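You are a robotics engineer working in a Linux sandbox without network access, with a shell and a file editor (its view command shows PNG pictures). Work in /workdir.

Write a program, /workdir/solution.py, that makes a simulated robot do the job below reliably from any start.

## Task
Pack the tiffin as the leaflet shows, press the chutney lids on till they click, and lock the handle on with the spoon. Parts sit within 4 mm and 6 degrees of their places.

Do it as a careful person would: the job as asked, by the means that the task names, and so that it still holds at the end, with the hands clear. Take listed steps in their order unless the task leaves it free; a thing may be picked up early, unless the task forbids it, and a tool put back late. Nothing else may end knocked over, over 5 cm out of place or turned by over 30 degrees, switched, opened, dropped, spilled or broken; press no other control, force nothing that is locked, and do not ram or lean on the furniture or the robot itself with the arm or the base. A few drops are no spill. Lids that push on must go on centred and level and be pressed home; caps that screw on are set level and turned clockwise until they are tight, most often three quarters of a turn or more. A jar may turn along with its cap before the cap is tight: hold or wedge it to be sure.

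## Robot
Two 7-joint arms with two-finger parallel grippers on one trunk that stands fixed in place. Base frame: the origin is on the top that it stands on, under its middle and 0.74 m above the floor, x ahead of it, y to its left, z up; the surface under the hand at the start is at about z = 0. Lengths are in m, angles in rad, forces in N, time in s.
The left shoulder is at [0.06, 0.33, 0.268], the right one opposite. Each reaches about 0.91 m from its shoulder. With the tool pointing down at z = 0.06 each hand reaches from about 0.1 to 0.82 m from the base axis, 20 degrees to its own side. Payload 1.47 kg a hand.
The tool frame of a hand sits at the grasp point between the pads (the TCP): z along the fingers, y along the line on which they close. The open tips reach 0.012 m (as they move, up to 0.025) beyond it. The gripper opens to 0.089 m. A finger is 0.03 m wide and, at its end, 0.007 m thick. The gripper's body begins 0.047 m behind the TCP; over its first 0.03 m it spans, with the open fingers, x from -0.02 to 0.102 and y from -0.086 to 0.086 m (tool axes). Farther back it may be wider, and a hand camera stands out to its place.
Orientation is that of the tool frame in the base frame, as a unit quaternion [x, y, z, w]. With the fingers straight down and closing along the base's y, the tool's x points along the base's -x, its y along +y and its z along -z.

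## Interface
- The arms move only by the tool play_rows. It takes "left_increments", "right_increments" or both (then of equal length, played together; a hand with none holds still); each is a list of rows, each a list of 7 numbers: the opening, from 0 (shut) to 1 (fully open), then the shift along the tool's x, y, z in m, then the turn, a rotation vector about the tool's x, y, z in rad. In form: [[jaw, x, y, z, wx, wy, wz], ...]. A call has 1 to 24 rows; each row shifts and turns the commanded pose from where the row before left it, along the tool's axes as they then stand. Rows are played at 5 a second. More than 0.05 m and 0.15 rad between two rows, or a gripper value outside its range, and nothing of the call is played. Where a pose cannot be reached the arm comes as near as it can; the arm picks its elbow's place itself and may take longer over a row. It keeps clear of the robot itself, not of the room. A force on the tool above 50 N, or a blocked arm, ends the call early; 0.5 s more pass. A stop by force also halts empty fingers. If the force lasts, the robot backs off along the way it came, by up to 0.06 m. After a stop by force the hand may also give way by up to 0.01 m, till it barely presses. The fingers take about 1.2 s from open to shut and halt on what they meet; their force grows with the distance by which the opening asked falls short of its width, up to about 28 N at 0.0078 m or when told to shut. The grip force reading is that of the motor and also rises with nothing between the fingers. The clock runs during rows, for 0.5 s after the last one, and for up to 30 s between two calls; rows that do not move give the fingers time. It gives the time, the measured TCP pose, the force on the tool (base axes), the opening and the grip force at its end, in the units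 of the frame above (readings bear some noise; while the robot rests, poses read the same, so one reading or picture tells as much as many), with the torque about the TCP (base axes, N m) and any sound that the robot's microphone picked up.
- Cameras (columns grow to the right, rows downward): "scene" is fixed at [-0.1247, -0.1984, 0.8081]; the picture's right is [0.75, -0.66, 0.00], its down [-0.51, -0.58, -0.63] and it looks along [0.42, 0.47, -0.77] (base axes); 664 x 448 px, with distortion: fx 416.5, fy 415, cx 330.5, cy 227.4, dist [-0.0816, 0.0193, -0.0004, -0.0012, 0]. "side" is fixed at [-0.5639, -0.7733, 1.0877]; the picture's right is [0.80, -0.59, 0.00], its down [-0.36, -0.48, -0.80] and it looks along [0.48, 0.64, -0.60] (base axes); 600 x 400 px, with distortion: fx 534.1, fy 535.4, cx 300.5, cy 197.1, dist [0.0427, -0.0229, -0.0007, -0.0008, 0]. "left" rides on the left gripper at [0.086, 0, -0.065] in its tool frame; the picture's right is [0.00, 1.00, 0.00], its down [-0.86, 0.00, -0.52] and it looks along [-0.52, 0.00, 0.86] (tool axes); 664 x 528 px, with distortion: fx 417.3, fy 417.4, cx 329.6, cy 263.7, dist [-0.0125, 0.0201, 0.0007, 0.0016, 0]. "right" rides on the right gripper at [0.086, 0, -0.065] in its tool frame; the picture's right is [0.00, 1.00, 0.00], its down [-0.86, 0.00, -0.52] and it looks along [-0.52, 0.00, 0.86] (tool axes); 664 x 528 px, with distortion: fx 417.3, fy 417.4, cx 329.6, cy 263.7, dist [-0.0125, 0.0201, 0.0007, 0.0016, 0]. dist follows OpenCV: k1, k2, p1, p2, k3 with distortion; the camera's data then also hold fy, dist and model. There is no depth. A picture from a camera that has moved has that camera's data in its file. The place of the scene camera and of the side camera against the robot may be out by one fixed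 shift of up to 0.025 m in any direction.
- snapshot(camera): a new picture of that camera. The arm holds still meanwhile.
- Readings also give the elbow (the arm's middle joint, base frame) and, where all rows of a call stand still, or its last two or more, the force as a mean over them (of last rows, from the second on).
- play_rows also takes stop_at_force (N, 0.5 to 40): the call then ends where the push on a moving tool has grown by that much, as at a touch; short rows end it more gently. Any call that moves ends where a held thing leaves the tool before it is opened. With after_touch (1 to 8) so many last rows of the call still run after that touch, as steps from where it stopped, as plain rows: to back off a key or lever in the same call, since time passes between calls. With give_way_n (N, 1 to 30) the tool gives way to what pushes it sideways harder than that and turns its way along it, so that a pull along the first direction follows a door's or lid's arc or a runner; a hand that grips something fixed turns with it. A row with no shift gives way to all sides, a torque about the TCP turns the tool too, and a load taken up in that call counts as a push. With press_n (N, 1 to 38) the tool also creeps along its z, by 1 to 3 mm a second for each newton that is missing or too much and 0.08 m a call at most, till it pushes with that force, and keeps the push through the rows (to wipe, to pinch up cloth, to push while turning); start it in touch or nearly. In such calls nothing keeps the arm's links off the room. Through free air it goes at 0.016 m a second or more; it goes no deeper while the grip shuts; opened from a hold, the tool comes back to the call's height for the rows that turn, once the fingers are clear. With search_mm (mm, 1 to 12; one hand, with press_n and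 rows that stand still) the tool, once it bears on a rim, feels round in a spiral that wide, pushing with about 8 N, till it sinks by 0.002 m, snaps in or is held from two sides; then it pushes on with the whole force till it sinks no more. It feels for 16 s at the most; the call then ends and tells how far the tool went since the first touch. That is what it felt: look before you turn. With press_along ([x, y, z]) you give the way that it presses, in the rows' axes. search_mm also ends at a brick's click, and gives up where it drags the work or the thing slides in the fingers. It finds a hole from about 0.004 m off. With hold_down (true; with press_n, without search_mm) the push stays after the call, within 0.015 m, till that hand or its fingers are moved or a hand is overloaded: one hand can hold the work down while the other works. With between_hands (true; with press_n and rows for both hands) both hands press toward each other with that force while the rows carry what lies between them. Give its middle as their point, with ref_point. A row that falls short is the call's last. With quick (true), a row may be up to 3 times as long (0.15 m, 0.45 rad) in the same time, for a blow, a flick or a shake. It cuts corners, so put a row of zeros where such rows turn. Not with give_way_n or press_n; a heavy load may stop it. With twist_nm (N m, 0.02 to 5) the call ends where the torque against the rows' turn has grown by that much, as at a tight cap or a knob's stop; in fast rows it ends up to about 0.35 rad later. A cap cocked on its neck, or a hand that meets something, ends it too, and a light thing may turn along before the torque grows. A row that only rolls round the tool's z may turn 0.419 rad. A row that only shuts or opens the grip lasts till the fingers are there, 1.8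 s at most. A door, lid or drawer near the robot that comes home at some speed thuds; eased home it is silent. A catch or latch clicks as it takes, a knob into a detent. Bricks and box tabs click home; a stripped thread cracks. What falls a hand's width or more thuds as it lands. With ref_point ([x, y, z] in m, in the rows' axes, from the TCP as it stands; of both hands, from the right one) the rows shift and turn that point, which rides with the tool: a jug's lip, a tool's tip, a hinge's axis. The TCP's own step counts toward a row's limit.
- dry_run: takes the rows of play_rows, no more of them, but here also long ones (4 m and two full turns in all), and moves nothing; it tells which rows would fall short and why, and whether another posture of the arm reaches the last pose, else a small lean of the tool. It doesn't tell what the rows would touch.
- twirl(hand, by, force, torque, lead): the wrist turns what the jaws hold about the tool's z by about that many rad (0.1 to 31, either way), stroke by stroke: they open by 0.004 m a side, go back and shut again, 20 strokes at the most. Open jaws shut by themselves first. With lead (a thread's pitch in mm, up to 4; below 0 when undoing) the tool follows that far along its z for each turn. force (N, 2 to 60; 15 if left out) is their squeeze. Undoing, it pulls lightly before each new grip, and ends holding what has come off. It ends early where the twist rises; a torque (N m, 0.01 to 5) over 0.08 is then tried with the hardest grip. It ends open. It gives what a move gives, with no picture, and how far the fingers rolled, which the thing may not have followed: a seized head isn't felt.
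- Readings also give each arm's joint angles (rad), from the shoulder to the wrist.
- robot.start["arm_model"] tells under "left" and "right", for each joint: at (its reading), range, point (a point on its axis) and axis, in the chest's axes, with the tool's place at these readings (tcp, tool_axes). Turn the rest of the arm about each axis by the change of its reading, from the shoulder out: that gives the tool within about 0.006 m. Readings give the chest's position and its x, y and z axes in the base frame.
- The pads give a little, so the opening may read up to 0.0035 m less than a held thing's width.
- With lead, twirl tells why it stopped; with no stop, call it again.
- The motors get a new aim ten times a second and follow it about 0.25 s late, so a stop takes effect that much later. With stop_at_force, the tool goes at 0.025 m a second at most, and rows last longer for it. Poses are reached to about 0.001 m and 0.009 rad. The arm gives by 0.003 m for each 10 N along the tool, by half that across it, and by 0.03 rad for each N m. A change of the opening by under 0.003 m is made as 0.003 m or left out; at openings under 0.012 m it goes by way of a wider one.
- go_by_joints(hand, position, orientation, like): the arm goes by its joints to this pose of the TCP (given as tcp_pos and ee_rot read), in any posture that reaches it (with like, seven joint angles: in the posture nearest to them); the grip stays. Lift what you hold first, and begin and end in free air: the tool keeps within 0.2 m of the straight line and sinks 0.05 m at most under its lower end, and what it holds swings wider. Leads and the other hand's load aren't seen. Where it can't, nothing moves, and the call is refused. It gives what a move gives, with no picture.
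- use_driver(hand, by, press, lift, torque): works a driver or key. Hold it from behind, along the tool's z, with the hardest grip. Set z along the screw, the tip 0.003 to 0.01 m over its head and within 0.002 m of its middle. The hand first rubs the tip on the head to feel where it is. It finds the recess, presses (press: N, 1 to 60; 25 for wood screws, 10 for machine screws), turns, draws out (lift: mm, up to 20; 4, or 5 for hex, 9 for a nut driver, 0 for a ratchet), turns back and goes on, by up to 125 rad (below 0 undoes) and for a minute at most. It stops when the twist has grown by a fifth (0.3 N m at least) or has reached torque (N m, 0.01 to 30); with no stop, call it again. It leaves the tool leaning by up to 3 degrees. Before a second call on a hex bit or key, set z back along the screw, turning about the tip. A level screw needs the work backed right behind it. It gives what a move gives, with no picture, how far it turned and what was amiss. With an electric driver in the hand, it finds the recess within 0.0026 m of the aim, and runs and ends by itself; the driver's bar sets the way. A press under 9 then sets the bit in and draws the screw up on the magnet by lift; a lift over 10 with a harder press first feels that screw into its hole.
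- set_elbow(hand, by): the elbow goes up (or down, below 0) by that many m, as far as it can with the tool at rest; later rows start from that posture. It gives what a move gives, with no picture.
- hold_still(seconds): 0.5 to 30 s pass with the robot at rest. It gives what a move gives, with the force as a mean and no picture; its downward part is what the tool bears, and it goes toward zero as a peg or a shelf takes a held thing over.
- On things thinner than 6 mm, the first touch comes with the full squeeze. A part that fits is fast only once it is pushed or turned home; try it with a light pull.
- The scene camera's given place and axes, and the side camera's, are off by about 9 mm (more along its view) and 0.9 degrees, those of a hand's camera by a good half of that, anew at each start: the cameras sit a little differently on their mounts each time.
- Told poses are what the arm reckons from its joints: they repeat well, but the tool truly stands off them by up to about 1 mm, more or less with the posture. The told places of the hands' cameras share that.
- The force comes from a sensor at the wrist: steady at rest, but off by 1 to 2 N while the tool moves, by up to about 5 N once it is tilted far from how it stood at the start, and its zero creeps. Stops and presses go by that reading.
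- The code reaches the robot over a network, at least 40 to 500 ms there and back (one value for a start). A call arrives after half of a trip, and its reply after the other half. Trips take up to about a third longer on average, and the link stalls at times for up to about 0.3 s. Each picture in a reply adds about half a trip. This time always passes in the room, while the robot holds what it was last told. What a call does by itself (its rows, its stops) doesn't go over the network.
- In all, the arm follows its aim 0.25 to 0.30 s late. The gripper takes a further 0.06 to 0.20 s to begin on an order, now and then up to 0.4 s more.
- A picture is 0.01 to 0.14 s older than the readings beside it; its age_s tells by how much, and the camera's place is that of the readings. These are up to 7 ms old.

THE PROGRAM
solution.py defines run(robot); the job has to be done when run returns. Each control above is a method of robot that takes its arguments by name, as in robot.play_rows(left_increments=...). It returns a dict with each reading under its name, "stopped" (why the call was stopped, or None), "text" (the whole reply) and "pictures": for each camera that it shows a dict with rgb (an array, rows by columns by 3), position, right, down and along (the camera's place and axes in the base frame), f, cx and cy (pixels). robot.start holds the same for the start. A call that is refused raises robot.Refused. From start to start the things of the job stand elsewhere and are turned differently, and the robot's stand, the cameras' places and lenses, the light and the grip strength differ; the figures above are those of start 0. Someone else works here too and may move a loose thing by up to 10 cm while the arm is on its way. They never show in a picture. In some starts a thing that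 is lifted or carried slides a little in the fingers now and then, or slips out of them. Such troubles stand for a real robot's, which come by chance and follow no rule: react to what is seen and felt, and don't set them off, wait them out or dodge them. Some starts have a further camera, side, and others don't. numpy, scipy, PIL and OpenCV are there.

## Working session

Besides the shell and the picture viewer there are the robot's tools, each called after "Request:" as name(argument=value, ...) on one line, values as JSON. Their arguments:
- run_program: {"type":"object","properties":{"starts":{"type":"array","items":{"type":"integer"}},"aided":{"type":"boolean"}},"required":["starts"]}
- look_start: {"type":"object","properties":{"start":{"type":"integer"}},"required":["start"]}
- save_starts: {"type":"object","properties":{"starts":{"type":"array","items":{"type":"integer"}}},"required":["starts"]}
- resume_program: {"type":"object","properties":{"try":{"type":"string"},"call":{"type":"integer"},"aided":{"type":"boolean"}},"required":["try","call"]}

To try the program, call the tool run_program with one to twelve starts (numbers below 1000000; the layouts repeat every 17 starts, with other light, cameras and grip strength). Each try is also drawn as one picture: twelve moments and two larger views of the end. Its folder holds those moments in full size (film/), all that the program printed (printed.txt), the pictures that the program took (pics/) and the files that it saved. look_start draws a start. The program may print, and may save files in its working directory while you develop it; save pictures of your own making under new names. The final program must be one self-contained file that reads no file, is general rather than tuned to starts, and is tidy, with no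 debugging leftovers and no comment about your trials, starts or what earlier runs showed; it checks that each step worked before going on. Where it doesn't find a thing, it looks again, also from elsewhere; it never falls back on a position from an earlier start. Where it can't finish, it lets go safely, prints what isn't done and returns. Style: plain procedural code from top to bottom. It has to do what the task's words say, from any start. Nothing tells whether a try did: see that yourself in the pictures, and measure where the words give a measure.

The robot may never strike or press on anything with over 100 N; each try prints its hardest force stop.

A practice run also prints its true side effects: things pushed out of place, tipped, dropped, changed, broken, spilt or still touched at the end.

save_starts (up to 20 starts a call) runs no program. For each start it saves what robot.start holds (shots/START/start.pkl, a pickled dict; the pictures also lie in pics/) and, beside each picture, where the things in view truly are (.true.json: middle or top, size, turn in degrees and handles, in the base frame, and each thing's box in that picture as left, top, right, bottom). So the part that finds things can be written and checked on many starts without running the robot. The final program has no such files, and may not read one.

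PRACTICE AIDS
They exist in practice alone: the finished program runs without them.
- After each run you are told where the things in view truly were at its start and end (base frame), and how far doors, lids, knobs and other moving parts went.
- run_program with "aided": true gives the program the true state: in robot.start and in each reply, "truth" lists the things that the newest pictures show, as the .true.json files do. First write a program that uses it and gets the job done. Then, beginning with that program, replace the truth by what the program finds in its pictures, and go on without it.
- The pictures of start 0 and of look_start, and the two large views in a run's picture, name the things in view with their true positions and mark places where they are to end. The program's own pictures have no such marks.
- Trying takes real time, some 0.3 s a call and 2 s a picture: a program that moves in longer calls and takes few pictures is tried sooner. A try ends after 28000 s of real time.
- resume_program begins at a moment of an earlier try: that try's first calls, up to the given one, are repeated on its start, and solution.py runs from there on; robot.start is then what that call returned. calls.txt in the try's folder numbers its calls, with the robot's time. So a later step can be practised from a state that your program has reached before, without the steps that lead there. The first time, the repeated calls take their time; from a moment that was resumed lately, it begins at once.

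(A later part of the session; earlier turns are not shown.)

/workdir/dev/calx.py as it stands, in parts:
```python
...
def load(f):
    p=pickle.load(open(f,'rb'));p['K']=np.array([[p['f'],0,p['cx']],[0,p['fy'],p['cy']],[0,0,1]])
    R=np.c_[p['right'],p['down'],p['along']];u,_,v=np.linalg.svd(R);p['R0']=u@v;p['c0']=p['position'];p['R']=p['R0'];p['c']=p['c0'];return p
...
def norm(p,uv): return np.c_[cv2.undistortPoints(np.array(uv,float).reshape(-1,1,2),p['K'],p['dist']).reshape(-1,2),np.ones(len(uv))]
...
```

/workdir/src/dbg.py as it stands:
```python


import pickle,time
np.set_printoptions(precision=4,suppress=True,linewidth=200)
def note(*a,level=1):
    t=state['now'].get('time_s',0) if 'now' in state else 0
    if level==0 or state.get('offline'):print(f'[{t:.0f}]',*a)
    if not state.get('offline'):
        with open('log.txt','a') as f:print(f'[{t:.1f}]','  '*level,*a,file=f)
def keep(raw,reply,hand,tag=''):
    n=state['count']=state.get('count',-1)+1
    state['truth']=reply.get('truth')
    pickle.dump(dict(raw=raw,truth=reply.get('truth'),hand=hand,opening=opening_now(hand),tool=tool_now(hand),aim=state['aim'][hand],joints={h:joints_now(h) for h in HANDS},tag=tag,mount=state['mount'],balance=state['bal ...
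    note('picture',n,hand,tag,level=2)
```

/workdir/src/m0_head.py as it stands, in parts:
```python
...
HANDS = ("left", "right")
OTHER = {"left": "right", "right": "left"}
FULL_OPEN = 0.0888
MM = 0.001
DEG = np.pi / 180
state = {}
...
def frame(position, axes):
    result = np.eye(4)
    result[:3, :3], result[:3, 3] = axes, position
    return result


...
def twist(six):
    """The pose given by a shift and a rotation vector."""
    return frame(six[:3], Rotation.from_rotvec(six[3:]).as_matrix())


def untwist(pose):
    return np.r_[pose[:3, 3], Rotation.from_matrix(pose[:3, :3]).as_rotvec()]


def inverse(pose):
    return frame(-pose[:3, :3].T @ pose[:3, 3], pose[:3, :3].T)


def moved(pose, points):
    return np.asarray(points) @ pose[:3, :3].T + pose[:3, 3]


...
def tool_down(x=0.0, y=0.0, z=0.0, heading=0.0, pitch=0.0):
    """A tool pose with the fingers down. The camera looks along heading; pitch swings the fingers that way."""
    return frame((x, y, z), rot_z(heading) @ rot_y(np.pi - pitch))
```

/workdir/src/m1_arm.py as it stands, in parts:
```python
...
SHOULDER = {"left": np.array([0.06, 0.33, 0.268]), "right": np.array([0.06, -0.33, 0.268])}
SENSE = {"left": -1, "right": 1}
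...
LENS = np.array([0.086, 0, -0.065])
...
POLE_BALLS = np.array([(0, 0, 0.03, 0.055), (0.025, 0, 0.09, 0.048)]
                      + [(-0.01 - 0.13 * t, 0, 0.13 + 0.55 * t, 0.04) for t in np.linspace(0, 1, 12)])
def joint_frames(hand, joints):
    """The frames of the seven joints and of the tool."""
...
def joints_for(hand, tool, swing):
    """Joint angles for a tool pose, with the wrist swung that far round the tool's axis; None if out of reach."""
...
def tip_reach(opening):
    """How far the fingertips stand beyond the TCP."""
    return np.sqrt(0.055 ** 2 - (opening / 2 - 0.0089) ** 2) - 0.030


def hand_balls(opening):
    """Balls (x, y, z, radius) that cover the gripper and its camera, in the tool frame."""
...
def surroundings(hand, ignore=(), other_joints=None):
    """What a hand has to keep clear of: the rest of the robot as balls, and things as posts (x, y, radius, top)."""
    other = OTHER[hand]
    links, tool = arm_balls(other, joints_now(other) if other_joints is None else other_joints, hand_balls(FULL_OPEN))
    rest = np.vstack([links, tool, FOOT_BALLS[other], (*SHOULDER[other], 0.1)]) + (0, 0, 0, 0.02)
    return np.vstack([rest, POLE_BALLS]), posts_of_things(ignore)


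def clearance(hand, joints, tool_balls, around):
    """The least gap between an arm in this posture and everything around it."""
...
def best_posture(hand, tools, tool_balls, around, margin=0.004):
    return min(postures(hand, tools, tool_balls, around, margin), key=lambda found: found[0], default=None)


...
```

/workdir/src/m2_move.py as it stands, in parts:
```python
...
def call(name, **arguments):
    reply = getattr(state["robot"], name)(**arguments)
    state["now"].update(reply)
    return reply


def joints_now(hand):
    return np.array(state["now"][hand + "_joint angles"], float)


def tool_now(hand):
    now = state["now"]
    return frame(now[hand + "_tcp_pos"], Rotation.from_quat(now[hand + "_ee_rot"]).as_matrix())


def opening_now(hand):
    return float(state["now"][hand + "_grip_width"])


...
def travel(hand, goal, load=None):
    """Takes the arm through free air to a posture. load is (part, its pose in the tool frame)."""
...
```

Request:
run_program(starts=[17,20,23,25,31,34], aided=true)

```text
start 17: the program ran to its end; ended at 41 s after 36 calls; force stops 0; side effects: none; picture: runs/010_start17/film.png
truly, at the start (base frame, m): tiffin carrier middle [0.254, 0.364, 0.09], turned -90.0 degrees; two-part tiffin tin middle [0.098, 0.518, 0.025], turned 175.0 degrees; two-part tiffin tin middle [0.176, 0.673, 0.025], turned -169.0 degrees; four-part tiffin tin middle [0.386, 0.739, 0.025], turned 137.0 degrees; shallow tiffin cover middle [0.396, 0.47, 0.009], turned -89.0 degrees; carrying handle middle [0.411, 0.322, 0.025], turned -2.0 degrees; locking spoon middle [0.45, 0.132, 0.019], turned -87.0 degrees; cheela roll middle [0.236, 0.238, 0.015], turned -4.0 degrees; cheela roll middle [0.233, 0.179, 0.015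], turned 1.0 degrees; laddu middle [0.2, 0.121, 0.019], turned 88.0 degrees; laddu middle [0.197, 0.059, 0.019], turned 158.0 degrees; laddu middle [0.262, 0.118, 0.019], turned -132.0 degrees; laddu middle [0.259, 0.056, 0.019], turned -62.0 degrees; mint chutney pot middle [0.125, -0.072, 0.014], turned -137.0 degrees; tomato chutney pot middle [0.381, 0.171, 0.014], turned 24.0 degrees; chutney pot lid middle [0.628, 0.04, 0.005], turned 91.0 degrees
truly, at the end (base frame, m): tiffin carrier middle [0.254, 0.364, 0.09], turned -90.0 degrees; two-part tiffin tin middle [0.098, 0.518, 0.025], turned 175.0 degrees; two-part tiffin tin middle [0.176, 0.673, 0.025], turned -169.0 degrees; four-part tiffin tin middle [0.386, 0.739, 0.025], turned 137.0 degrees; shallow tiffin cover middle [0.396, 0.47, 0.009], turned -89.0 degrees; carrying handle middle [0.411, 0.322, 0.025], turned -2.0 degrees; locking spoon middle [0.45, 0.132, 0.019], turned -87.0 degrees; cheela roll middle [0.236, 0.238, 0.015], turned -4.0 degrees; cheela roll middle [0.233, 0.179, 0.015], turned 1.0 degrees; laddu middle [0.2, 0.121, 0.019], turned 88.0 degrees; laddu middle [0.197, 0.059, 0.019], turned 158.0 degrees; laddu middle [0.262, 0.118, 0.019], turned -132.0 degrees; laddu middle [0.259, 0.056, 0.019], turned -62.0 degrees; mint chutney pot middle [0.125, -0.072, 0.014], turned -137.0 degrees; tomato chutney pot middle [0.381, 0.171, 0.014], turned 24.0 degrees; chutney pot lid middle [0.628, 0.04, 0.005], turned 91.0 degrees
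40.6

start 20: the program ran to its end; ended at 44 s after 36 calls; force stops 0; side effects: none; picture: runs/010_start20/film.png
truly, at the start (base frame, m): tiffin carrier middle [0.295, 0.005, 0.09], turned -87.0 degrees; two-part tiffin tin middle [0.228, 0.185, 0.025], turned 70.0 degrees; two-part tiffin tin middle [0.218, 0.373, 0.025], turned 118.0 degrees; four-part tiffin tin middle [0.5, 0.364, 0.025], turned -94.0 degrees; shallow tiffin cover middle [0.436, 0.17, 0.009], turned -79.0 degrees; carrying handle middle [0.459, -0.034, 0.025], turned 2.0 degrees; locking spoon middle [0.489, -0.243, 0.019], turned -89.0 degrees; cheela roll middle [0.322, -0.168, 0.015], turned -1.0 degrees; cheela roll middle [0.323, -0.228, 0.015], turned 4.0 degrees; laddu middle [0.293, -0.287, 0.019], turned 91.0 degrees; laddu middle [0.293, -0.349, 0.019], turned 161.0 degrees; laddu middle [0.355, -0.286, 0.019], turned -129.0 degrees; laddu middle [0.355, -0.348, 0.019], turned -59.0 degrees; mint chutney pot middle [0.436, -0.15, 0.014], turned 88.0 degrees; tomato chutney pot middle [0.085, -0.205, 0.014], turned -88.0 degrees; chutney pot lid middle [0.582, -0.243, 0.005], turned -152.0 degrees
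truly, at the end (base frame, m): tiffin carrier middle [0.295, 0.005, 0.09], turned -87.0 degrees; two-part tiffin tin middle [0.228, 0.185, 0.025], turned 70.0 degrees; two-part tiffin tin middle [0.218, 0.373, 0.025], turned 118.0 degrees; four-part tiffin tin middle [0.5, 0.364, 0.025], turned -94.0 degrees; shallow tiffin cover middle [0.436, 0.17, 0.009], turned -79.0 degrees; carrying handle middle [0.459, -0.034, 0.025], turned 2.0 degrees; locking spoon middle [0.489, -0.243, 0.019], turned -89.0 degrees; cheela roll middle [0.322, -0.168, 0.015], turned -1.0 degrees; cheela roll middle [0.323, -0.228, 0.015], turned 4.0 degrees; laddu middle [0.293, -0.287, 0.019], turned 91.0 degrees; laddu middle [0.293, -0.349, 0.019], turned 161.0 degrees; laddu middle [0.355, -0.286, 0.019], turned -129.0 degrees; laddu middle [0.355, -0.348, 0.019], turned -59.0 degrees; mint chutney pot middle [0.436, -0.15, 0.014], turned 88.0 degrees; tomato chutney pot middle [0.085, -0.205, 0.014], turned -88.0 degrees; chutney pot lid middle [0.582, -0.243, 0.005], turned -152.0 degrees
43.9

start 23: the program ran to its end; ended at 40 s after 36 calls; force stops 0; side effects: none; picture: runs/010_start23/film.png
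truly, at the start (base frame, m): tiffin carrier middle [0.302, 0.028, 0.09], turned -90.0 degrees; two-part tiffin tin middle [0.295, 0.191, 0.025], turned -83.0 degrees; two-part tiffin tin middle [0.221, 0.397, 0.025], turned 75.0 degrees; four-part tiffin tin middle [0.45, 0.295, 0.025], turned -87.0 degrees; shallow tiffin cover middle [0.449, 0.105, 0.009], turned -84.0 degrees; carrying handle middle [0.464, -0.041, 0.025], turned 0.0 degrees; locking spoon middle [0.493, -0.269, 0.019], turned -96.0 degrees; cheela roll middle [0.299, -0.133, 0.015], turned -2.0 degrees; cheela roll middle [0.299, -0.193, 0.015], turned 3.0 degrees; laddu middle [0.268, -0.252, 0.019], turned 90.0 degrees; laddu middle [0.268, -0.314, 0.019], turned 160.0 degrees; laddu middle [0.33, -0.252, 0.019], turned -130.0 degrees; laddu middle [0.33, -0.314, 0.019], turned -60.0 degrees; mint chutney pot middle [0.156, 0.0, 0.014], turned 48.0 degrees; tomato chutney pot middle [0.424, -0.21, 0.014], turned 34.0 degrees; chutney pot lid middle [0.603, -0.352, 0.005], turned 105.0 degrees
truly, at the end (base frame, m): tiffin carrier middle [0.302, 0.028, 0.09], turned -90.0 degrees; two-part tiffin tin middle [0.295, 0.191, 0.025], turned -83.0 degrees; two-part tiffin tin middle [0.221, 0.397, 0.025], turned 75.0 degrees; four-part tiffin tin middle [0.45, 0.295, 0.025], turned -87.0 degrees; shallow tiffin cover middle [0.449, 0.105, 0.009], turned -84.0 degrees; carrying handle middle [0.464, -0.041, 0.025], turned 0.0 degrees; locking spoon middle [0.493, -0.269, 0.019], turned -96.0 degrees; cheela roll middle [0.299, -0.133, 0.015], turned -2.0 degrees; cheela roll middle [0.299, -0.193, 0.015], turned 3.0 degrees; laddu middle [0.268, -0.252, 0.019], turned 90.0 degrees; laddu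 middle [0.268, -0.314, 0.019], turned 160.0 degrees; laddu middle [0.33, -0.252, 0.019], turned -130.0 degrees; laddu middle [0.33, -0.314, 0.019], turned -60.0 degrees; mint chutney pot middle [0.156, 0.0, 0.014], turned 48.0 degrees; tomato chutney pot middle [0.424, -0.21, 0.014], turned 34.0 degrees; chutney pot lid middle [0.603, -0.352, 0.005], turned 105.0 degrees
39.9

start 25: the program ran to its end; ended at 40 s after 36 calls; force stops 0; side effects: none; picture: runs/010_start25/film.png
truly, at the start (base frame, m): tiffin carrier middle [0.279, 0.103, 0.09], turned 179.0 degrees; two-part tiffin tin middle [0.216, 0.269, 0.025], turned 24.0 degrees; two-part tiffin tin middle [0.318, 0.476, 0.025], turned 31.0 degrees; four-part tiffin tin middle [0.511, 0.455, 0.025], turned 4.0 degrees; shallow tiffin cover middle [0.434, 0.219, 0.009], turned -95.0 degrees; carrying handle middle [0.447, 0.069, 0.025], turned 2.0 degrees; locking spoon middle [0.432, -0.176, 0.019], turned -75.0 degrees; cheela roll middle [0.299, -0.033, 0.015], turned -2.0 degrees; cheela roll middle [0.299, -0.093, 0.015], turned 3.0 degrees; laddu middle [0.268, -0.152, 0.019], turned 90.0 degrees; laddu middle [0.268, -0.214, 0.019], turned 160.0 degrees; laddu middle [0.33, -0.152, 0.019], turned -130.0 degrees; laddu middle [0.33, -0.214, 0.019], turned -60.0 degrees; mint chutney pot middle [0.463, -0.018, 0.014], turned 101.0 degrees; tomato chutney pot middle [0.114, -0.112, 0.014], turned 87.0 degrees; chutney pot lid middle [0.555, -0.243, 0.005], turned -139.0 degrees
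truly, at the end (base frame, m): tiffin carrier middle [0.279, 0.103, 0.09], turned 179.0 degrees; two-part tiffin tin middle [0.216, 0.269, 0.025], turned 24.0 degrees; two-part tiffin tin middle [0.318, 0.476, 0.025], turned 31.0 degrees; four-part tiffin tin middle [0.511, 0.455, 0.025], turned 4.0 degrees; shallow tiffin cover middle [0.434, 0.219, 0.009], turned -95.0 degrees; carrying handle middle [0.447, 0.069, 0.025], turned 2.0 degrees; locking spoon middle [0.432, -0.176, 0.019], turned -75.0 degrees; cheela roll middle [0.299, -0.033, 0.015], turned -2.0 degrees; cheela roll middle [0.299, -0.093, 0.015], turned 3.0 degrees; laddu middle [0.268, -0.152, 0.019], turned 90.0 degrees; laddu middle [0.268, -0.214, 0.019], turned 160.0 degrees; laddu middle [0.33, -0.152, 0.019], turned -130.0 degrees; laddu middle [0.33, -0.214, 0.019], turned -60.0 degrees; mint chutney pot middle [0.463, -0.018, 0.014], turned 101.0 degrees; tomato chutney pot middle [0.114, -0.112, 0.014], turned 87.0 degrees; chutney pot lid middle [0.555, -0.243, 0.005], turned -139.0 degrees
39.6

start 31: the program ran to its end; ended at 42 s after 36 calls; force stops 0; side effects: none; picture: runs/010_start31/film.png
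truly, at the start (base frame, m): tiffin carrier middle [0.174, 0.013, 0.09], turned -94.0 degrees; two-part tiffin tin middle [0.275, 0.212, 0.025], turned -123.0 degrees; two-part tiffin tin middle [0.262, 0.415, 0.025], turned 47.0 degrees; four-part tiffin tin middle [0.443, 0.289, 0.025], turned -93.0 degrees; shallow tiffin cover middle [0.461, 0.092, 0.009], turned -94.0 degrees; carrying handle middle [0.464, -0.041, 0.025], turned 0.0 degrees; locking spoon middle [0.503, -0.212, 0.019], turned -83.0 degrees; cheela roll middle [0.282, -0.135, 0.015], turned 2.0 degrees; cheela roll middle [0.286, -0.195, 0.015], turned 7.0 degrees; laddu middle [0.259, -0.255, 0.019], turned 94.0 degrees; laddu middle [0.263, -0.317, 0.019], turned 164.0 degrees; laddu middle [0.321, -0.251, 0.019], turned -126.0 degrees; laddu middle [0.325, -0.313, 0.019], turned -56.0 degrees; mint chutney pot middle [0.293, -0.002, 0.014], turned 115.0 degrees; tomato chutney pot middle [0.417, -0.187, 0.014], turned 112.0 degrees; chutney pot lid middle [0.581, -0.353, 0.005], turned -109.0 degrees
truly, at the end (base frame, m): tiffin carrier middle [0.174, 0.013, 0.09], turned -94.0 degrees; two-part tiffin tin middle [0.275, 0.212, 0.025], turned -123.0 degrees; two-part tiffin tin middle [0.262, 0.415, 0.025], turned 47.0 degrees; four-part tiffin tin middle [0.443, 0.289, 0.025], turned -93.0 degrees; shallow tiffin cover middle [0.461, 0.092, 0.009], turned -94.0 degrees; carrying handle middle [0.464, -0.041, 0.025], turned 0.0 degrees; locking spoon middle [0.503, -0.212, 0.019], turned -83.0 degrees; cheela roll middle [0.282, -0.135, 0.015], turned 2.0 degrees; cheela roll middle [0.286, -0.195, 0.015], turned 7.0 degrees; laddu middle [0.259, -0.255, 0.019], turned 94.0 degrees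; laddu middle [0.263, -0.317, 0.019], turned 164.0 degrees; laddu middle [0.321, -0.251, 0.019], turned -126.0 degrees; laddu middle [0.325, -0.313, 0.019], turned -56.0 degrees; mint chutney pot middle [0.293, -0.002, 0.014], turned 115.0 degrees; tomato chutney pot middle [0.417, -0.187, 0.014], turned 112.0 degrees; chutney pot lid middle [0.581, -0.353, 0.005], turned -109.0 degrees
41.1

start 34: the program ran to its end; ended at 39 s after 36 calls; force stops 0; side effects: none; picture: runs/010_start34/film.png
truly, at the start (base frame, m): tiffin carrier middle [0.254, 0.364, 0.09], turned -90.0 degrees; two-part tiffin tin middle [0.098, 0.518, 0.025], turned 175.0 degrees; four-part tiffin tin middle [0.386, 0.739, 0.025], turned 137.0 degrees; shallow tiffin cover middle [0.396, 0.47, 0.009], turned -89.0 degrees; carrying handle middle [0.411, 0.322, 0.025], turned -2.0 degrees; locking spoon middle [0.45, 0.132, 0.019], turned -87.0 degrees; cheela roll middle [0.236, 0.238, 0.015], turned -4.0 degrees; cheela roll middle [0.234, 0.178, 0.015], turned 1.0 degrees; laddu middle [0.2, 0.121, 0.019], turned 88.0 degrees; laddu middle [0.197, 0.059, 0.019], turned 158.0 degrees; laddu middle [0.262, 0.118, 0.019], turned -132.0 degrees; laddu middle [0.259, 0.056, 0.019], turned -62.0 degrees; mint chutney pot middle [0.124, -0.072, 0.014], turned -138.0 degrees; tomato chutney pot middle [0.381, 0.17, 0.014], turned 24.0 degrees; chutney pot lid middle [0.628, 0.04, 0.005], turned 91.0 degrees; chutney pot lid middle [0.518, 0.061, 0.005], turned 22.0 degrees
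truly, at the end (base frame, m): tiffin carrier middle [0.254, 0.364, 0.09], turned -90.0 degrees; two-part tiffin tin middle [0.098, 0.518, 0.025], turned 175.0 degrees; two-part tiffin tin middle [0.176, 0.673, 0.025], turned -169.0 degrees; four-part tiffin tin middle [0.386, 0.739, 0.025], turned 137.0 degrees; shallow tiffin cover middle [0.396, 0.47, 0.009], turned -89.0 degrees; carrying handle middle [0.411, 0.322, 0.025], turned -2.0 degrees; locking spoon middle [0.45, 0.132, 0.019], turned -87.0 degrees; cheela roll middle [0.236, 0.238, 0.015], turned -4.0 degrees; cheela roll middle [0.234, 0.178, 0.015], turned 1.0 degrees; laddu middle [0.2, 0.121, 0.019], turned 88.0 degrees; laddu middle [0.197, 0.059, 0.019], turned 158.0 degrees; laddu middle [0.262, 0.118, 0.019], turned -132.0 degrees; laddu middle [0.259, 0.056, 0.019], turned -62.0 degrees; mint chutney pot middle [0.124, -0.072, 0.014], turned -138.0 degrees; tomato chutney pot middle [0.381, 0.17, 0.014], turned 24.0 degrees; chutney pot lid middle [0.628, 0.04, 0.005], turned 91.0 degrees
38.8
```

```bash
cd /workdir && cat > src/m3_pics.py <<'E'


# ---------------------------------------------------------------- pictures

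WOOD = np.array([0.485, 0.33, 0.185])


def finger_hulls(opening):
    """Convex pieces of the two fingers, as corner points in the tool frame."""
    half, tip = opening / 2, tip_reach(opening)
    boxes = [((-0.0155, 0.0155), (half - 0.0005, half + 0.0075), (tip - 0.045, tip + 0.0005)),
             ((-0.01, 0.01), (half, half + 0.014), (tip - 0.045, tip - 0.008)),
             ((-0.01, 0.01), (half, half + 0.021), (tip - 0.08, tip - 0.033)),
             ((-0.008, 0.008), (half, half + 0.05), (tip - 0.08, tip - 0.05))]
    return [np.array(list(itertools.product(*box))) * (1, side, 1) for box in boxes for side in (1, -1)]


def develop(raw, hand, tool, opening):
    """Turns a camera's reply into a picture that knows where it was taken from."""
    turn = Rotation.from_matrix(np.c_[raw["right"], raw["down"], raw["along"]])
    picture = {"hand": hand, "tool": tool, "opening": opening, "raw": np.asarray(raw["rgb"], np.uint8),
               "told": frame(raw["position"], turn.as_matrix()), "dist": np.array(raw.get("dist", np.zeros(5)), float),
               "lens": np.array([[raw["f"], 0, raw["cx"]], [0, raw.get("fy", raw["f"]), raw["cy"]], [0, 0, 1]])}
    correct(picture)
    return picture


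def correct(picture):
    """Applies what is known of the camera's mount and colour cast, and masks the fingers."""
    hand = picture["hand"]
    picture["pose"] = picture["told"] @ twist(state["mount"][hand])
    picture["rgb"] = cv2.GaussianBlur(picture["raw"] * np.float32(state["balance"][hand]), (0, 0), 0.7)
    picture["seen"] = np.zeros(picture["raw"].shape[:2], np.uint8)
    picture["seen"][3:-3, 3:-3] = 1
    picture["seen"] = masked(picture, [moved(picture["tool"], hull) for hull in finger_hulls(picture["opening"])])["seen"]


def take_picture(hand):
    call("hold_still", seconds=0.5)
    reply = call("snapshot", camera=hand)
    keep(reply["pictures"][hand], reply, hand, state.get("tag", ""))  #DBG
    return develop(reply["pictures"][hand], hand, tool_now(hand), opening_now(hand))


def project(picture, points):
    """Pixel coordinates of points in the base frame."""
    local = (points - picture["pose"][:3, 3]) @ picture["pose"][:3, :3]
    depth = np.maximum(local[..., 2], 0.004)
    x, y = local[..., 0] / depth, local[..., 1] / depth
    k1, k2, p1, p2, k3 = picture["dist"]
    a, b = np.clip(x, -1.1, 1.1), np.clip(y, -1.1, 1.1)
    r2 = a * a + b * b
    gain = 1 + r2 * (k1 + r2 * (k2 + r2 * k3))
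    lens = picture["lens"]
    return np.stack([lens[0, 0] * (x * gain + 2 * p1 * a * b + p2 * (r2 + 2 * a * a)) + lens[0, 2],
                     lens[1, 1] * (y * gain + p1 * (r2 + 2 * b * b) + 2 * p2 * a * b) + lens[1, 2]], axis=-1)


def rays(picture, pixels):
    """Directions through pixels, in the camera's own axes."""
    flat = cv2.undistortPoints(np.array(pixels, float).reshape(-1, 1, 2), picture["lens"], picture["dist"])
    return np.c_[flat.reshape(-1, 2), np.ones(len(flat))]


def sample(image, pixels):
    """Image values at a list or a table of pixel positions; zero outside the image."""
    table = np.float32(pixels).reshape(-1, pixels.shape[-2], 2)
    return cv2.remap(image, table, None, cv2.INTER_LINEAR).reshape(pixels.shape[:-1] + image.shape[2:])


def outline(picture, points):
    return cv2.convexHull(np.int32(np.round(np.clip(project(picture, points), -20000, 20000))))


def masked(picture, hulls, window=None):
    """The picture without what lies behind some convex bodies, or outside a convex window."""
    seen = picture["seen"].copy()
    if window is not None:
        seen &= cv2.erode(cv2.fillConvexPoly(np.zeros_like(seen), outline(picture, window), 1), np.ones((5, 5)))
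    for hull in hulls:
        cv2.fillConvexPoly(seen, outline(picture, hull), 0)
        cv2.polylines(seen, [outline(picture, hull)], True, 0, 6)
    return dict(picture, seen=seen)


def shares(rgb):
    return rgb / (rgb.sum(axis=-1, keepdims=True) + 1e-3)


def level_grid(box, height, step):
    """Points of a level rectangle (x from, x to, y from, y to); rows run along y and columns along x."""
    x, y = np.meshgrid(np.arange(box[0], box[1], step), np.arange(box[2], box[3], step))
    return np.dstack([x, y, np.full_like(x, height)])


def balance_colours(pictures):
    """Channel gains that take a camera's colour cast out of the table top."""
    grid = level_grid((0.1, 0.5, -0.4, 0.45), 0, 0.005)
    seen = np.vstack([sample(picture["raw"], project(picture, grid))[sample(picture["seen"], project(picture, grid)) > 0]
                      for picture in pictures])
    tints = shares(np.float32(seen[(seen.max(axis=1) < 250) & (seen.max(axis=1) > 50)]))
    warmth = tints[:, 0] - tints[:, 2]
    return WOOD / np.median(tints[warmth > 0.6 * np.percentile(warmth, 85)], axis=0)


def bare_table(pictures, grid):
    """For each point of a grid on the table: in how many pictures it is in view, and in how many it is bare wood."""
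    views, bare = np.zeros(grid.shape[:2]), np.zeros(grid.shape[:2])
    for picture in pictures:
        pixels, eye = project(picture, grid), picture["pose"][:3, 3]
        seen = (sample(picture["seen"], pixels) > 0) & (np.linalg.norm(grid - eye, axis=2) < 2.2 * eye[2])
        red, green, blue = np.moveaxis(shares(sample(picture["rgb"], pixels)), 2, 0)
        views += seen
        bare += seen & (red - blue > 0.16) & (abs(green - WOOD[1]) < 0.035)
    return views, bare
E
cat > dev/off.py <<'E'
import sys,glob,pickle,os
for m in sorted(glob.glob('/workdir/src/m*.py'))+['/workdir/src/dbg.py']: exec(compile(open(m).read(),m,'exec'))
state.update(offline=True,mount={h:np.zeros(6) for h in HANDS},balance={h:np.ones(3) for h in HANDS})
def reset(): state.update(mount={h:np.zeros(6) for h in HANDS},balance={h:np.ones(3) for h in HANDS})
def loadp(f,use=False):
    d=pickle.load(open(f,'rb'))
    if use: state.update(mount=d['mount'],balance=d['balance'],room=d['room'],parts=d['parts'],now={h+'_joint angles':d['joints'][h] for h in HANDS})
    p=develop(d['raw'],d['hand'],d['tool'],d['opening']);p['d']=d;p['file']=f;return p
def tile(I,n,name='a'):
    I=list(I);H=max(i.shape[0] for i in I);W=max(i.shape[1] for i in I)
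    I=[np.pad(np.uint8(np.clip(i,0,255)),((0,H-i.shape[0]),(0,W-i.shape[1]),(0,0))) for i in I]
    while len(I)%n:I.append(I[0]*0)
    cv2.imwrite(f'/workdir/pics/{name}.png',np.vstack([np.hstack(I[i:i+n]) for i in range(0,len(I),n)])[:,:,::-1])
E
cat > /tmp/t.py <<'E'
exec(open('dev/off.py').read())
I=[];J=[]
for d in sorted(glob.glob('runs/010*')):
    reset();P=[loadp(f) for f in sorted(glob.glob(d+'/p*.pkl'))]
    for h in HANDS: state['balance'][h]=balance_colours([p for p in P if p['hand']==h])
    for p in P:correct(p)
    print(d,state['balance'])
    g=level_grid((0,0.95,-0.8,1.1),0,0.003)
    v,b=bare_table(P,g)
    acc=0
    for p in P: px=project(p,g);acc=acc+sample(p['rgb'],px)*((sample(p['seen'],px)>0)&(np.linalg.norm(g-p['pose'][:3,3],axis=2)<2.2*p['pose'][2,3]))[...,None]
    I.append((acc/np.maximum(v,1)[...,None])[::-1]);J.append(np.dstack([(b>0)*255,b/np.maximum(v,1)*255,(v>0)*100])[::-1])
    if d.endswith('17'):
        for p in P: print((untwist(inverse(p['tool'])@p['told'])*1000).round(1),(untwist(inverse(p['d']['aim'])@p['told'])*1000).round(1))
tile(I+J,6)
E
python3 /tmp/t.py
```

```text
runs/010_start17 {'left': array([1.0677, 0.9973, 0.8633]), 'right': array([1.0221, 1.0159, 0.925 ])}
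[  85.8    0.1  -64.9 -425.7 -425.2 1527.2] [  86.1   -0.3  -64.6 -425.5 -423.5 1524.3]
[  86.2    0.3  -65.  -425.2 -425.5 1527. ] [  85.9   -0.   -65.2 -424.5 -425.  1524.8]
[  86.5    0.3  -65.  -426.2 -424.8 1526.2] [  86.4    0.8  -64.6 -426.  -428.2 1526.8]
[  86.7    0.1  -65.  -426.6 -425.8 1527.1] [  86.5   -0.3  -64.4 -427.1 -426.8 1527.4]
[  86.8   -0.2  -64.5 -425.6 -425.7 1527.2] [  86.2   -0.5  -64.9 -426.9 -425.4 1526.2]
[  86.3   -0.6  -64.7 -426.  -424.8 1525.5] [  86.2   -0.   -65.  -423.7 -425.5 1529.6]
[  86.7   -0.2  -64.8 -425.8 -425.1 1525. ] [  86.8    0.1  -64.9 -426.9 -427.  1524.5]
[  86.5   -0.3  -65.  -425.7 -424.9 1527.2] [  86.6   -0.4  -64.6 -427.5 -426.2 1524.1]
[  86.2   -0.1  -64.8 -426.2 -425.5 1526.7] [  86.4   -0.3  -64.4 -427.5 -426.  1527.6]
[  85.7    0.3  -64.9 -426.4 -425.5 1526.6] [  86.1   -0.1  -65.1 -426.4 -425.6 1527.8]
[  86.1    0.2  -64.7 -425.5 -425.2 1526.5] [  86.2   -0.1  -64.7 -425.7 -425.3 1523.6]
[  86.8    0.2  -64.8 -425.5 -424.7 1526.8] [  86.6    0.5  -64.5 -424.5 -426.  1524.4]
runs/010_start20 {'left': array([1.0689, 0.9954, 0.866 ]), 'right': array([1.0754, 0.9779, 0.8769])}
runs/010_start23 {'left': array([1.0432, 0.997 , 0.9102]), 'right': array([1.0156, 1.0098, 0.9542])}
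runs/010_start25 {'left': array([1.0898, 0.9821, 0.851 ]), 'right': array([1.0342, 1.0154, 0.9022])}
runs/010_start31 {'left': array([1.0769, 1.0048, 0.8394]), 'right': array([1.0778, 0.9961, 0.8465])}
runs/010_start34 {'left': array([1.0734, 0.9976, 0.8556]), 'right': array([1.0503, 0.9999, 0.8965])}
```

View /workdir/pics/a.png

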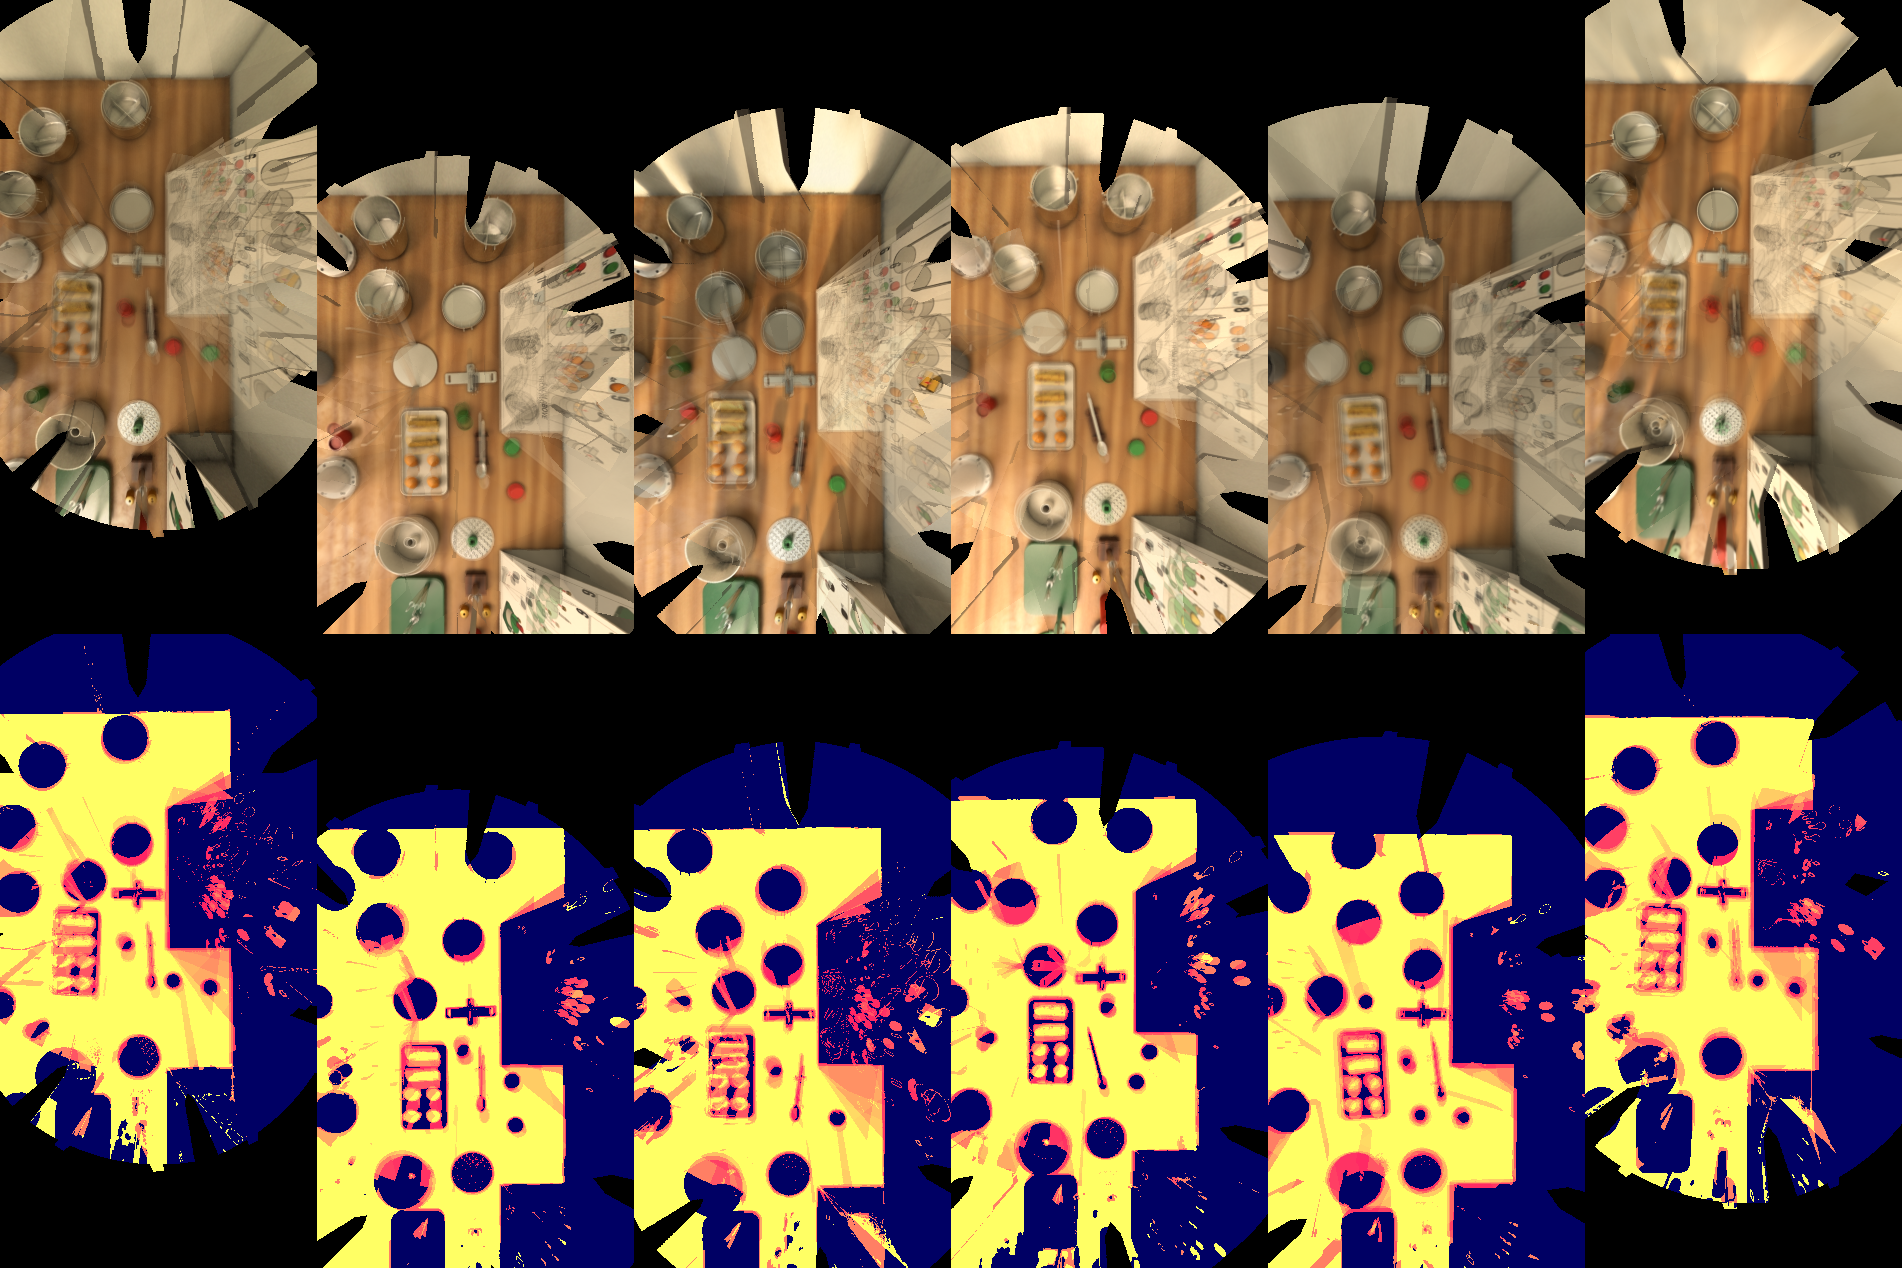

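```bash
cd /workdir && sed -i 's/^WOOD = .*/WOOD = np.array([0.45, 0.33, 0.22])/; s/(red - blue > 0.16)/(red - blue > 0.115)/' src/m3_pics.py && cat >> src/m3_pics.py <<'E'


def measure_room(pictures):
    """Finds the two walls and the leaflets' stands from where the bare table ends."""
    grid = level_grid((0, 1.0, -0.9, 1.2), 0, 0.004)
    labels, _ = ndimage.label(ndimage.binary_opening(bare_table(pictures, grid)[1] > 0, iterations=2))
    table = labels == np.bincount(labels[labels > 0]).argmax()
    x, y = grid[0, :, 0], grid[:, 0, 1]
    left = np.percentile(np.where(table, y[:, None], -1).max(axis=0)[(x > 0.1) & (x < 0.62)], 75)
    depth = np.where(table, x, 0).max(axis=1)
    near = depth[(y < left) & (y > left - 1.05)]
    front = np.percentile(near, 85)
    leaflets = []
    if np.any(near < front - 0.1):
        foot = np.median(near[near < front - 0.1])
        covered = ndimage.binary_opening((depth < foot + 0.016) & (y < left - 0.05), iterations=4)
        for rows, in ndimage.find_objects(ndimage.label(covered | ndimage.binary_closing(covered, iterations=15))[0]):
            leaflets.append((foot, y[rows][0] - 0.004, y[rows][-1] + 0.004))
    return {"front": front, "left": left, "leaflets": leaflets, "clutter": left}


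def matched_rays(pictures):
    """Pairs of rays (picture, picture, ray, ray, weight) that meet the same mark in two pictures."""
    finder, marks, found = cv2.SIFT_create(1200, contrastThreshold=0.015, enable_precise_upscale=True), [], []
    for picture in pictures:
        grey = cv2.cvtColor(picture["raw"], cv2.COLOR_RGB2GRAY)
        spots, looks = finder.detectAndCompute(grey, cv2.erode(picture["seen"], np.ones((15, 15))))
        if len(spots) > 10:
            marks.append((picture, rays(picture, [spot.pt for spot in spots]), np.array([spot.size for spot in spots]),
                          np.sqrt(looks / (looks.sum(axis=1, keepdims=True) + 1e-6))))
    for first, second in itertools.combinations(marks, 2):
        pairs = np.array([(best.queryIdx, best.trainIdx) for best, next_best in
                          cv2.BFMatcher().knnMatch(first[3], second[3], k=2) if best.distance < 0.75 * next_best.distance])
        if len(pairs) >= 12:
            found.append((first[0], second[0], first[1][pairs[:, 0]], second[1][pairs[:, 1]],
                          np.minimum(1, 4 / first[2][pairs[:, 0]])))
    return found


def ray_misses(matches, mount):
    """By how many pixels matched rays miss each other if the camera sits off its told place by mount."""
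    offset, misses = twist(mount), []
    for first, second, first_rays, second_rays, weight in matches:
        step = inverse(first["told"] @ offset) @ second["told"] @ offset
        essential = np.cross(step[:3, 3], step[:3, :3], axis=0)
        a, b = second_rays @ essential.T, first_rays @ essential
        spread = np.sqrt((a[:, :2] ** 2 + b[:, :2] ** 2).sum(axis=1) + 1e-12)
        misses.append(weight * first["lens"][0, 0] * (first_rays * a).sum(axis=1) / spread)
    return np.concatenate(misses)


def calibrate(hand, pictures):
    """Works out how a hand's camera really sits on its mount."""
    own = [picture for picture in pictures if picture["hand"] == hand]
    matches, mount = matched_rays(own), state["mount"][hand]
    for scale in (5, 1.5, 0.4) if matches else ():
        mount = least_squares(lambda six: np.r_[ray_misses(matches, six), six * 30], mount, loss="cauchy",
                              f_scale=scale, x_scale=MM, max_nfev=25).x
    note("mount", hand, (mount * 1000).round(2), len(own), len(matches), (abs(ray_misses(matches, mount)) < 0.5).sum(), np.median(abs(ray_misses(matches, mount))))  #DBG
    state["mount"][hand] = mount
    for picture in own:
        correct(picture)
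E
cat > src/m6_look.py <<'E'


# ---------------------------------------------------------------- looking round

SIGHT = np.array([-0.33, 0, 0.944])
HEADINGS = np.arange(12) * 30 * DEG


def eye_on(spot, distance, heading, pitch=0.0, lean=0.0):
    """The tool pose from which the hand's camera sees a spot clear of the fingers."""
    axes = (tool_down(heading=heading, pitch=pitch) @ twist([0, 0, 0, lean, 0, 0]))[:3, :3]
    return frame(spot - axes @ (LENS + distance * SIGHT), axes)


def parking_posture(hand):
    """A posture high up and as far to the arm's own side as the room allows."""
    around = (POLE_BALLS, np.zeros((0, 4)))
    for bearing in -SENSE[hand] * np.arange(1.1, -0.5, -0.1):
        x, y = SHOULDER[hand][:2] + 0.3 * np.array([np.cos(bearing), np.sin(bearing)])
        joints = joints_for(hand, tool_down(x, y, 0.36, bearing + np.pi), 0)
        if clearance(hand, joints, hand_balls(FULL_OPEN), around) > 0.045:
            break
    return joints


def park(hand):
    goal = state["parked"][hand]
    return np.abs(joints_now(hand) - goal).max() < 0.05 or travel(hand, goal)


def look_from(hand, tools):
    """Takes a picture from the first of some tool poses that the arm can get to."""
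    for tool in tools:
        found = best_posture(hand, [tool], hand_balls(opening_now(hand)), surroundings(hand), margin=0.012)
        if found and travel(hand, found[1][0]):
            return [take_picture(hand)]
    return []


def look_round_the_room():
    """Each hand turns on the spot and takes pictures, before any arm goes anywhere."""
    pictures = []
    for hand in HANDS:
        joints, own = joints_now(hand), []
        for roll in np.copysign(1, joints[6]) * np.linspace(2.6, -2.6, 6):
            if go_to_posture(hand, np.r_[joints[:6], roll]) or not own:
                own.append(take_picture(hand))
        state["balance"][hand] = balance_colours(own)
        for picture in own:
            correct(picture)
        pictures += own
    state["room"] = measure_room(pictures)
    state["parked"] = {hand: parking_posture(hand) for hand in HANDS}
    note("room", state["room"])  #DBG
    return pictures


def survey(hand, phase=0):
    """Pictures of the hand's side of the table, from all sorts of heights and angles."""
    manners = ((0.34, 0, 0), (0.36, -0.35, 0.2), (0.45, 0.2, -0.25), (0.33, -0.2, -0.25), (0.42, 0.1, 0.3))
    room, pictures = state["room"], []
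    ends = (room["left"] - 0.14, room["left"] - 1.0)
    rows = np.linspace(ends[0], min(0.15, ends[0] - 0.3), 3) if hand == "left" else \
        np.linspace(ends[1], max(0.0, ends[1] + 0.3), 3)
    spots = [(x, y, 0) for index, y in enumerate(rows) for x in (0.17, 0.35, 0.52)[::1 - 2 * (index % 2)]]
    park(OTHER[hand])
    for index, spot in enumerate(spots, phase):
        distance, pitch, lean = manners[index % len(manners)]
        headings = sorted(HEADINGS, key=lambda heading: -np.cos(heading - 1.3 * index))
        pictures += look_from(hand, [eye_on(np.array(spot), distance + more, heading, pitch, lean)
                                     for more in (0, 0.05) for heading in headings])
    return pictures
E
cat > dev/r_survey.py <<'E'
def posts_of_things(ignore):return np.zeros((0,4))
def run(robot):
    state.update(robot=robot,now=dict(robot.start),mount={h:np.zeros(6) for h in HANDS},balance={h:np.ones(3) for h in HANDS})
    state['aim']={h:tool_now(h) for h in HANDS}
    state['tag']='pano'
    P=look_round_the_room()
    state['tag']='survey'
    for hand in HANDS:
        P+=survey(hand)
        calibrate(hand,P)
    print(len(P),state['now']['time_s'])
E
cat > dev/fake.py <<'E'
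def fake_go(hand,joints):
    state['now'][hand+'_joint angles']=joints;T=joint_frames(hand,joints)[7]
    state['now'][hand+'_tcp_pos']=T[:3,3];state['now'][hand+'_ee_rot']=Rotation.from_matrix(T[:3,:3]).as_quat();state['aim'][hand]=T
    state['gos']=state.get('gos',0)+1
    if state.get('verbose'):print('  go',hand,joints.round(2),T[:3,3].round(3))
    return True
go_to_posture=fake_go
E
cat > /tmp/t.py <<'E'
exec(open('dev/off.py').read());exec(open('dev/fake.py').read())
def posts_of_things(ignore):return np.zeros((0,4))
def take_picture(h):return 1
for d in sorted(glob.glob('runs/010*')):
    reset();P=[loadp(f) for f in sorted(glob.glob(d+'/p*.pkl'))]
    for h in HANDS: state['balance'][h]=balance_colours([p for p in P if p['hand']==h])
    for p in P:correct(p)
    state['room']=r=measure_room(P);print(d,round(r['front'],3),round(r['left'],3),np.round(r['leaflets'],3).tolist())
    state["parked"] = {hand: parking_posture(hand) for hand in HANDS}
    state['now']={h+'_joint angles':P[-1]['d']['joints'][h] for h in HANDS};state['now'].update(left_grip_width=.0888,right_grip_width=.0888);state['aim']={}
    state['verbose']=d.endswith('31');state['gos']=0
    t=time.time();print([len(survey(h)) for h in HANDS],state['gos'],time.time()-t)
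E
python3 /tmp/t.py
```

```text
runs/010_start17 0.696 0.864 [[0.504, -0.904, -0.204], [0.504, 0.16, 0.58]]
[9, 9] 26 0.4785592555999756
runs/010_start20 0.74 0.512 [[0.552, -0.904, -0.552], [0.552, -0.192, 0.244]]
[0] no route right [ 0.7984 -1.4047 -0.      2.8048 -0.      1.7414 -2.3432] [-2.8503 -0.9637 -1.2916  1.8213 -0.8602  2.0465 -2.5057]
[9, 9] 21 1.5247159004211426
runs/010_start23 0.748 0.516 [[0.548, -0.904, -0.56], [0.548, -0.188, 0.24]]
[0] no route right [ 0.8098 -1.398   0.      2.8039  0.      1.7357 -2.3318] [-2.8503 -0.9637 -1.2916  1.8213 -0.8602  2.0465 -2.5057]
[9, 9] 20 1.4821562767028809
runs/010_start25 0.736 0.604 [[0.552, -0.904, -0.448], [0.552, -0.096, 0.344]]
[9, 9] 21 0.41736388206481934
runs/010_start31 0.74 0.496 [[0.548, -0.904, -0.56], [0.548, -0.184, 0.232]]
  go right [-1.1  -0.6   0.    2.2   0.    1.54  0.  ] [ 0.196 -0.597  0.36 ]
  go left [-0.38 -1.35 -0.    2.8  -0.    1.69  0.67] [0.183 0.379 0.256]
  go left [-0.04 -1.49 -0.01  2.94  0.    1.29 -0.54] [0.269 0.339 0.264]
  go left [-0.03 -1.18 -0.01  2.4   0.    1.52 -0.53] [0.269 0.339 0.42 ]
  go left [ 0.89  0.4  -0.75  1.05 -0.    1.96 -1.91] [0.532 0.198 0.42 ]
  go left [ 1.13  0.33 -0.92  1.46 -0.    1.66 -1.86] [0.532 0.198 0.329]
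  go left [ 0.34 -0.41 -0.16  2.51  0.    0.72  0.69] [0.468 0.246 0.239]
  go left [-0.03 -0.3  -0.09  2.1   0.18  1.59  1.94] [0.393 0.328 0.31 ]
  go left [ 0.24 -1.4   0.36  2.75  0.36  1.76 -2.77] [0.144 0.206 0.256]
  go left [ 0.05 -1.51  0.35  2.83  0.76  1.72 -1.82] [0.153 0.137 0.264]
  go left [-0.1   0.41  0.7   1.3  -0.    1.7   0.09] [0.508 0.068 0.329]
  go left [-0.37 -0.26  0.99  2.24  0.    0.81  1.65] [0.455 0.065 0.239]
  go left [-0.1  -0.6   0.    2.2   0.    1.54 -0.  ] [0.359 0.36  0.36 ]
  go right [-0.85 -1.09 -0.18  2.72 -0.16  1.5   2.22] [ 0.144 -0.504  0.256]
  go right [-0.68 -0.85  0.52  2.61 -0.    1.18  1.76] [ 0.333 -0.423  0.264]
  go right [ 0.92  0.37 -1.05  1.51 -0.    1.46 -0.65] [ 0.589 -0.362  0.329]
  go right [-0.24 -0.39  0.57  2.42 -0.    0.8  -0.18] [ 0.468 -0.212  0.239]
  go right [-0.56 -0.11  1.09  1.83 -0.    1.66 -1.56] [ 0.393 -0.13   0.31 ]
  go right [ 0.75 -1.43  0.    2.81 -0.    1.76 -2.39] [ 0.144 -0.252  0.256]
[0] no route right [ 0.7496 -1.4305  0.      2.8081 -0.      1.7639 -2.392 ] [-2.8503 -0.9637 -1.2916  1.8213 -0.8602  2.0465 -2.5057]
  go right [ 1.93  0.18 -0.59  1.73 -0.    1.66 -2.9 ] [0.153 0.081 0.264]
  go right [ 0.02  0.39  0.59  1.29 -0.    1.76  1.62] [ 0.492 -0.069  0.329]
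  go right [-0.75 -0.18  1.47  2.12  0.    0.78 -0.28] [0.455 0.009 0.239]
[9, 9] 22 1.518927812576294
runs/010_start34 0.696 0.852 [[0.504, -0.904, -0.208], [0.504, 0.168, 0.548]]
[9, 9] 23 0.4409341812133789
```

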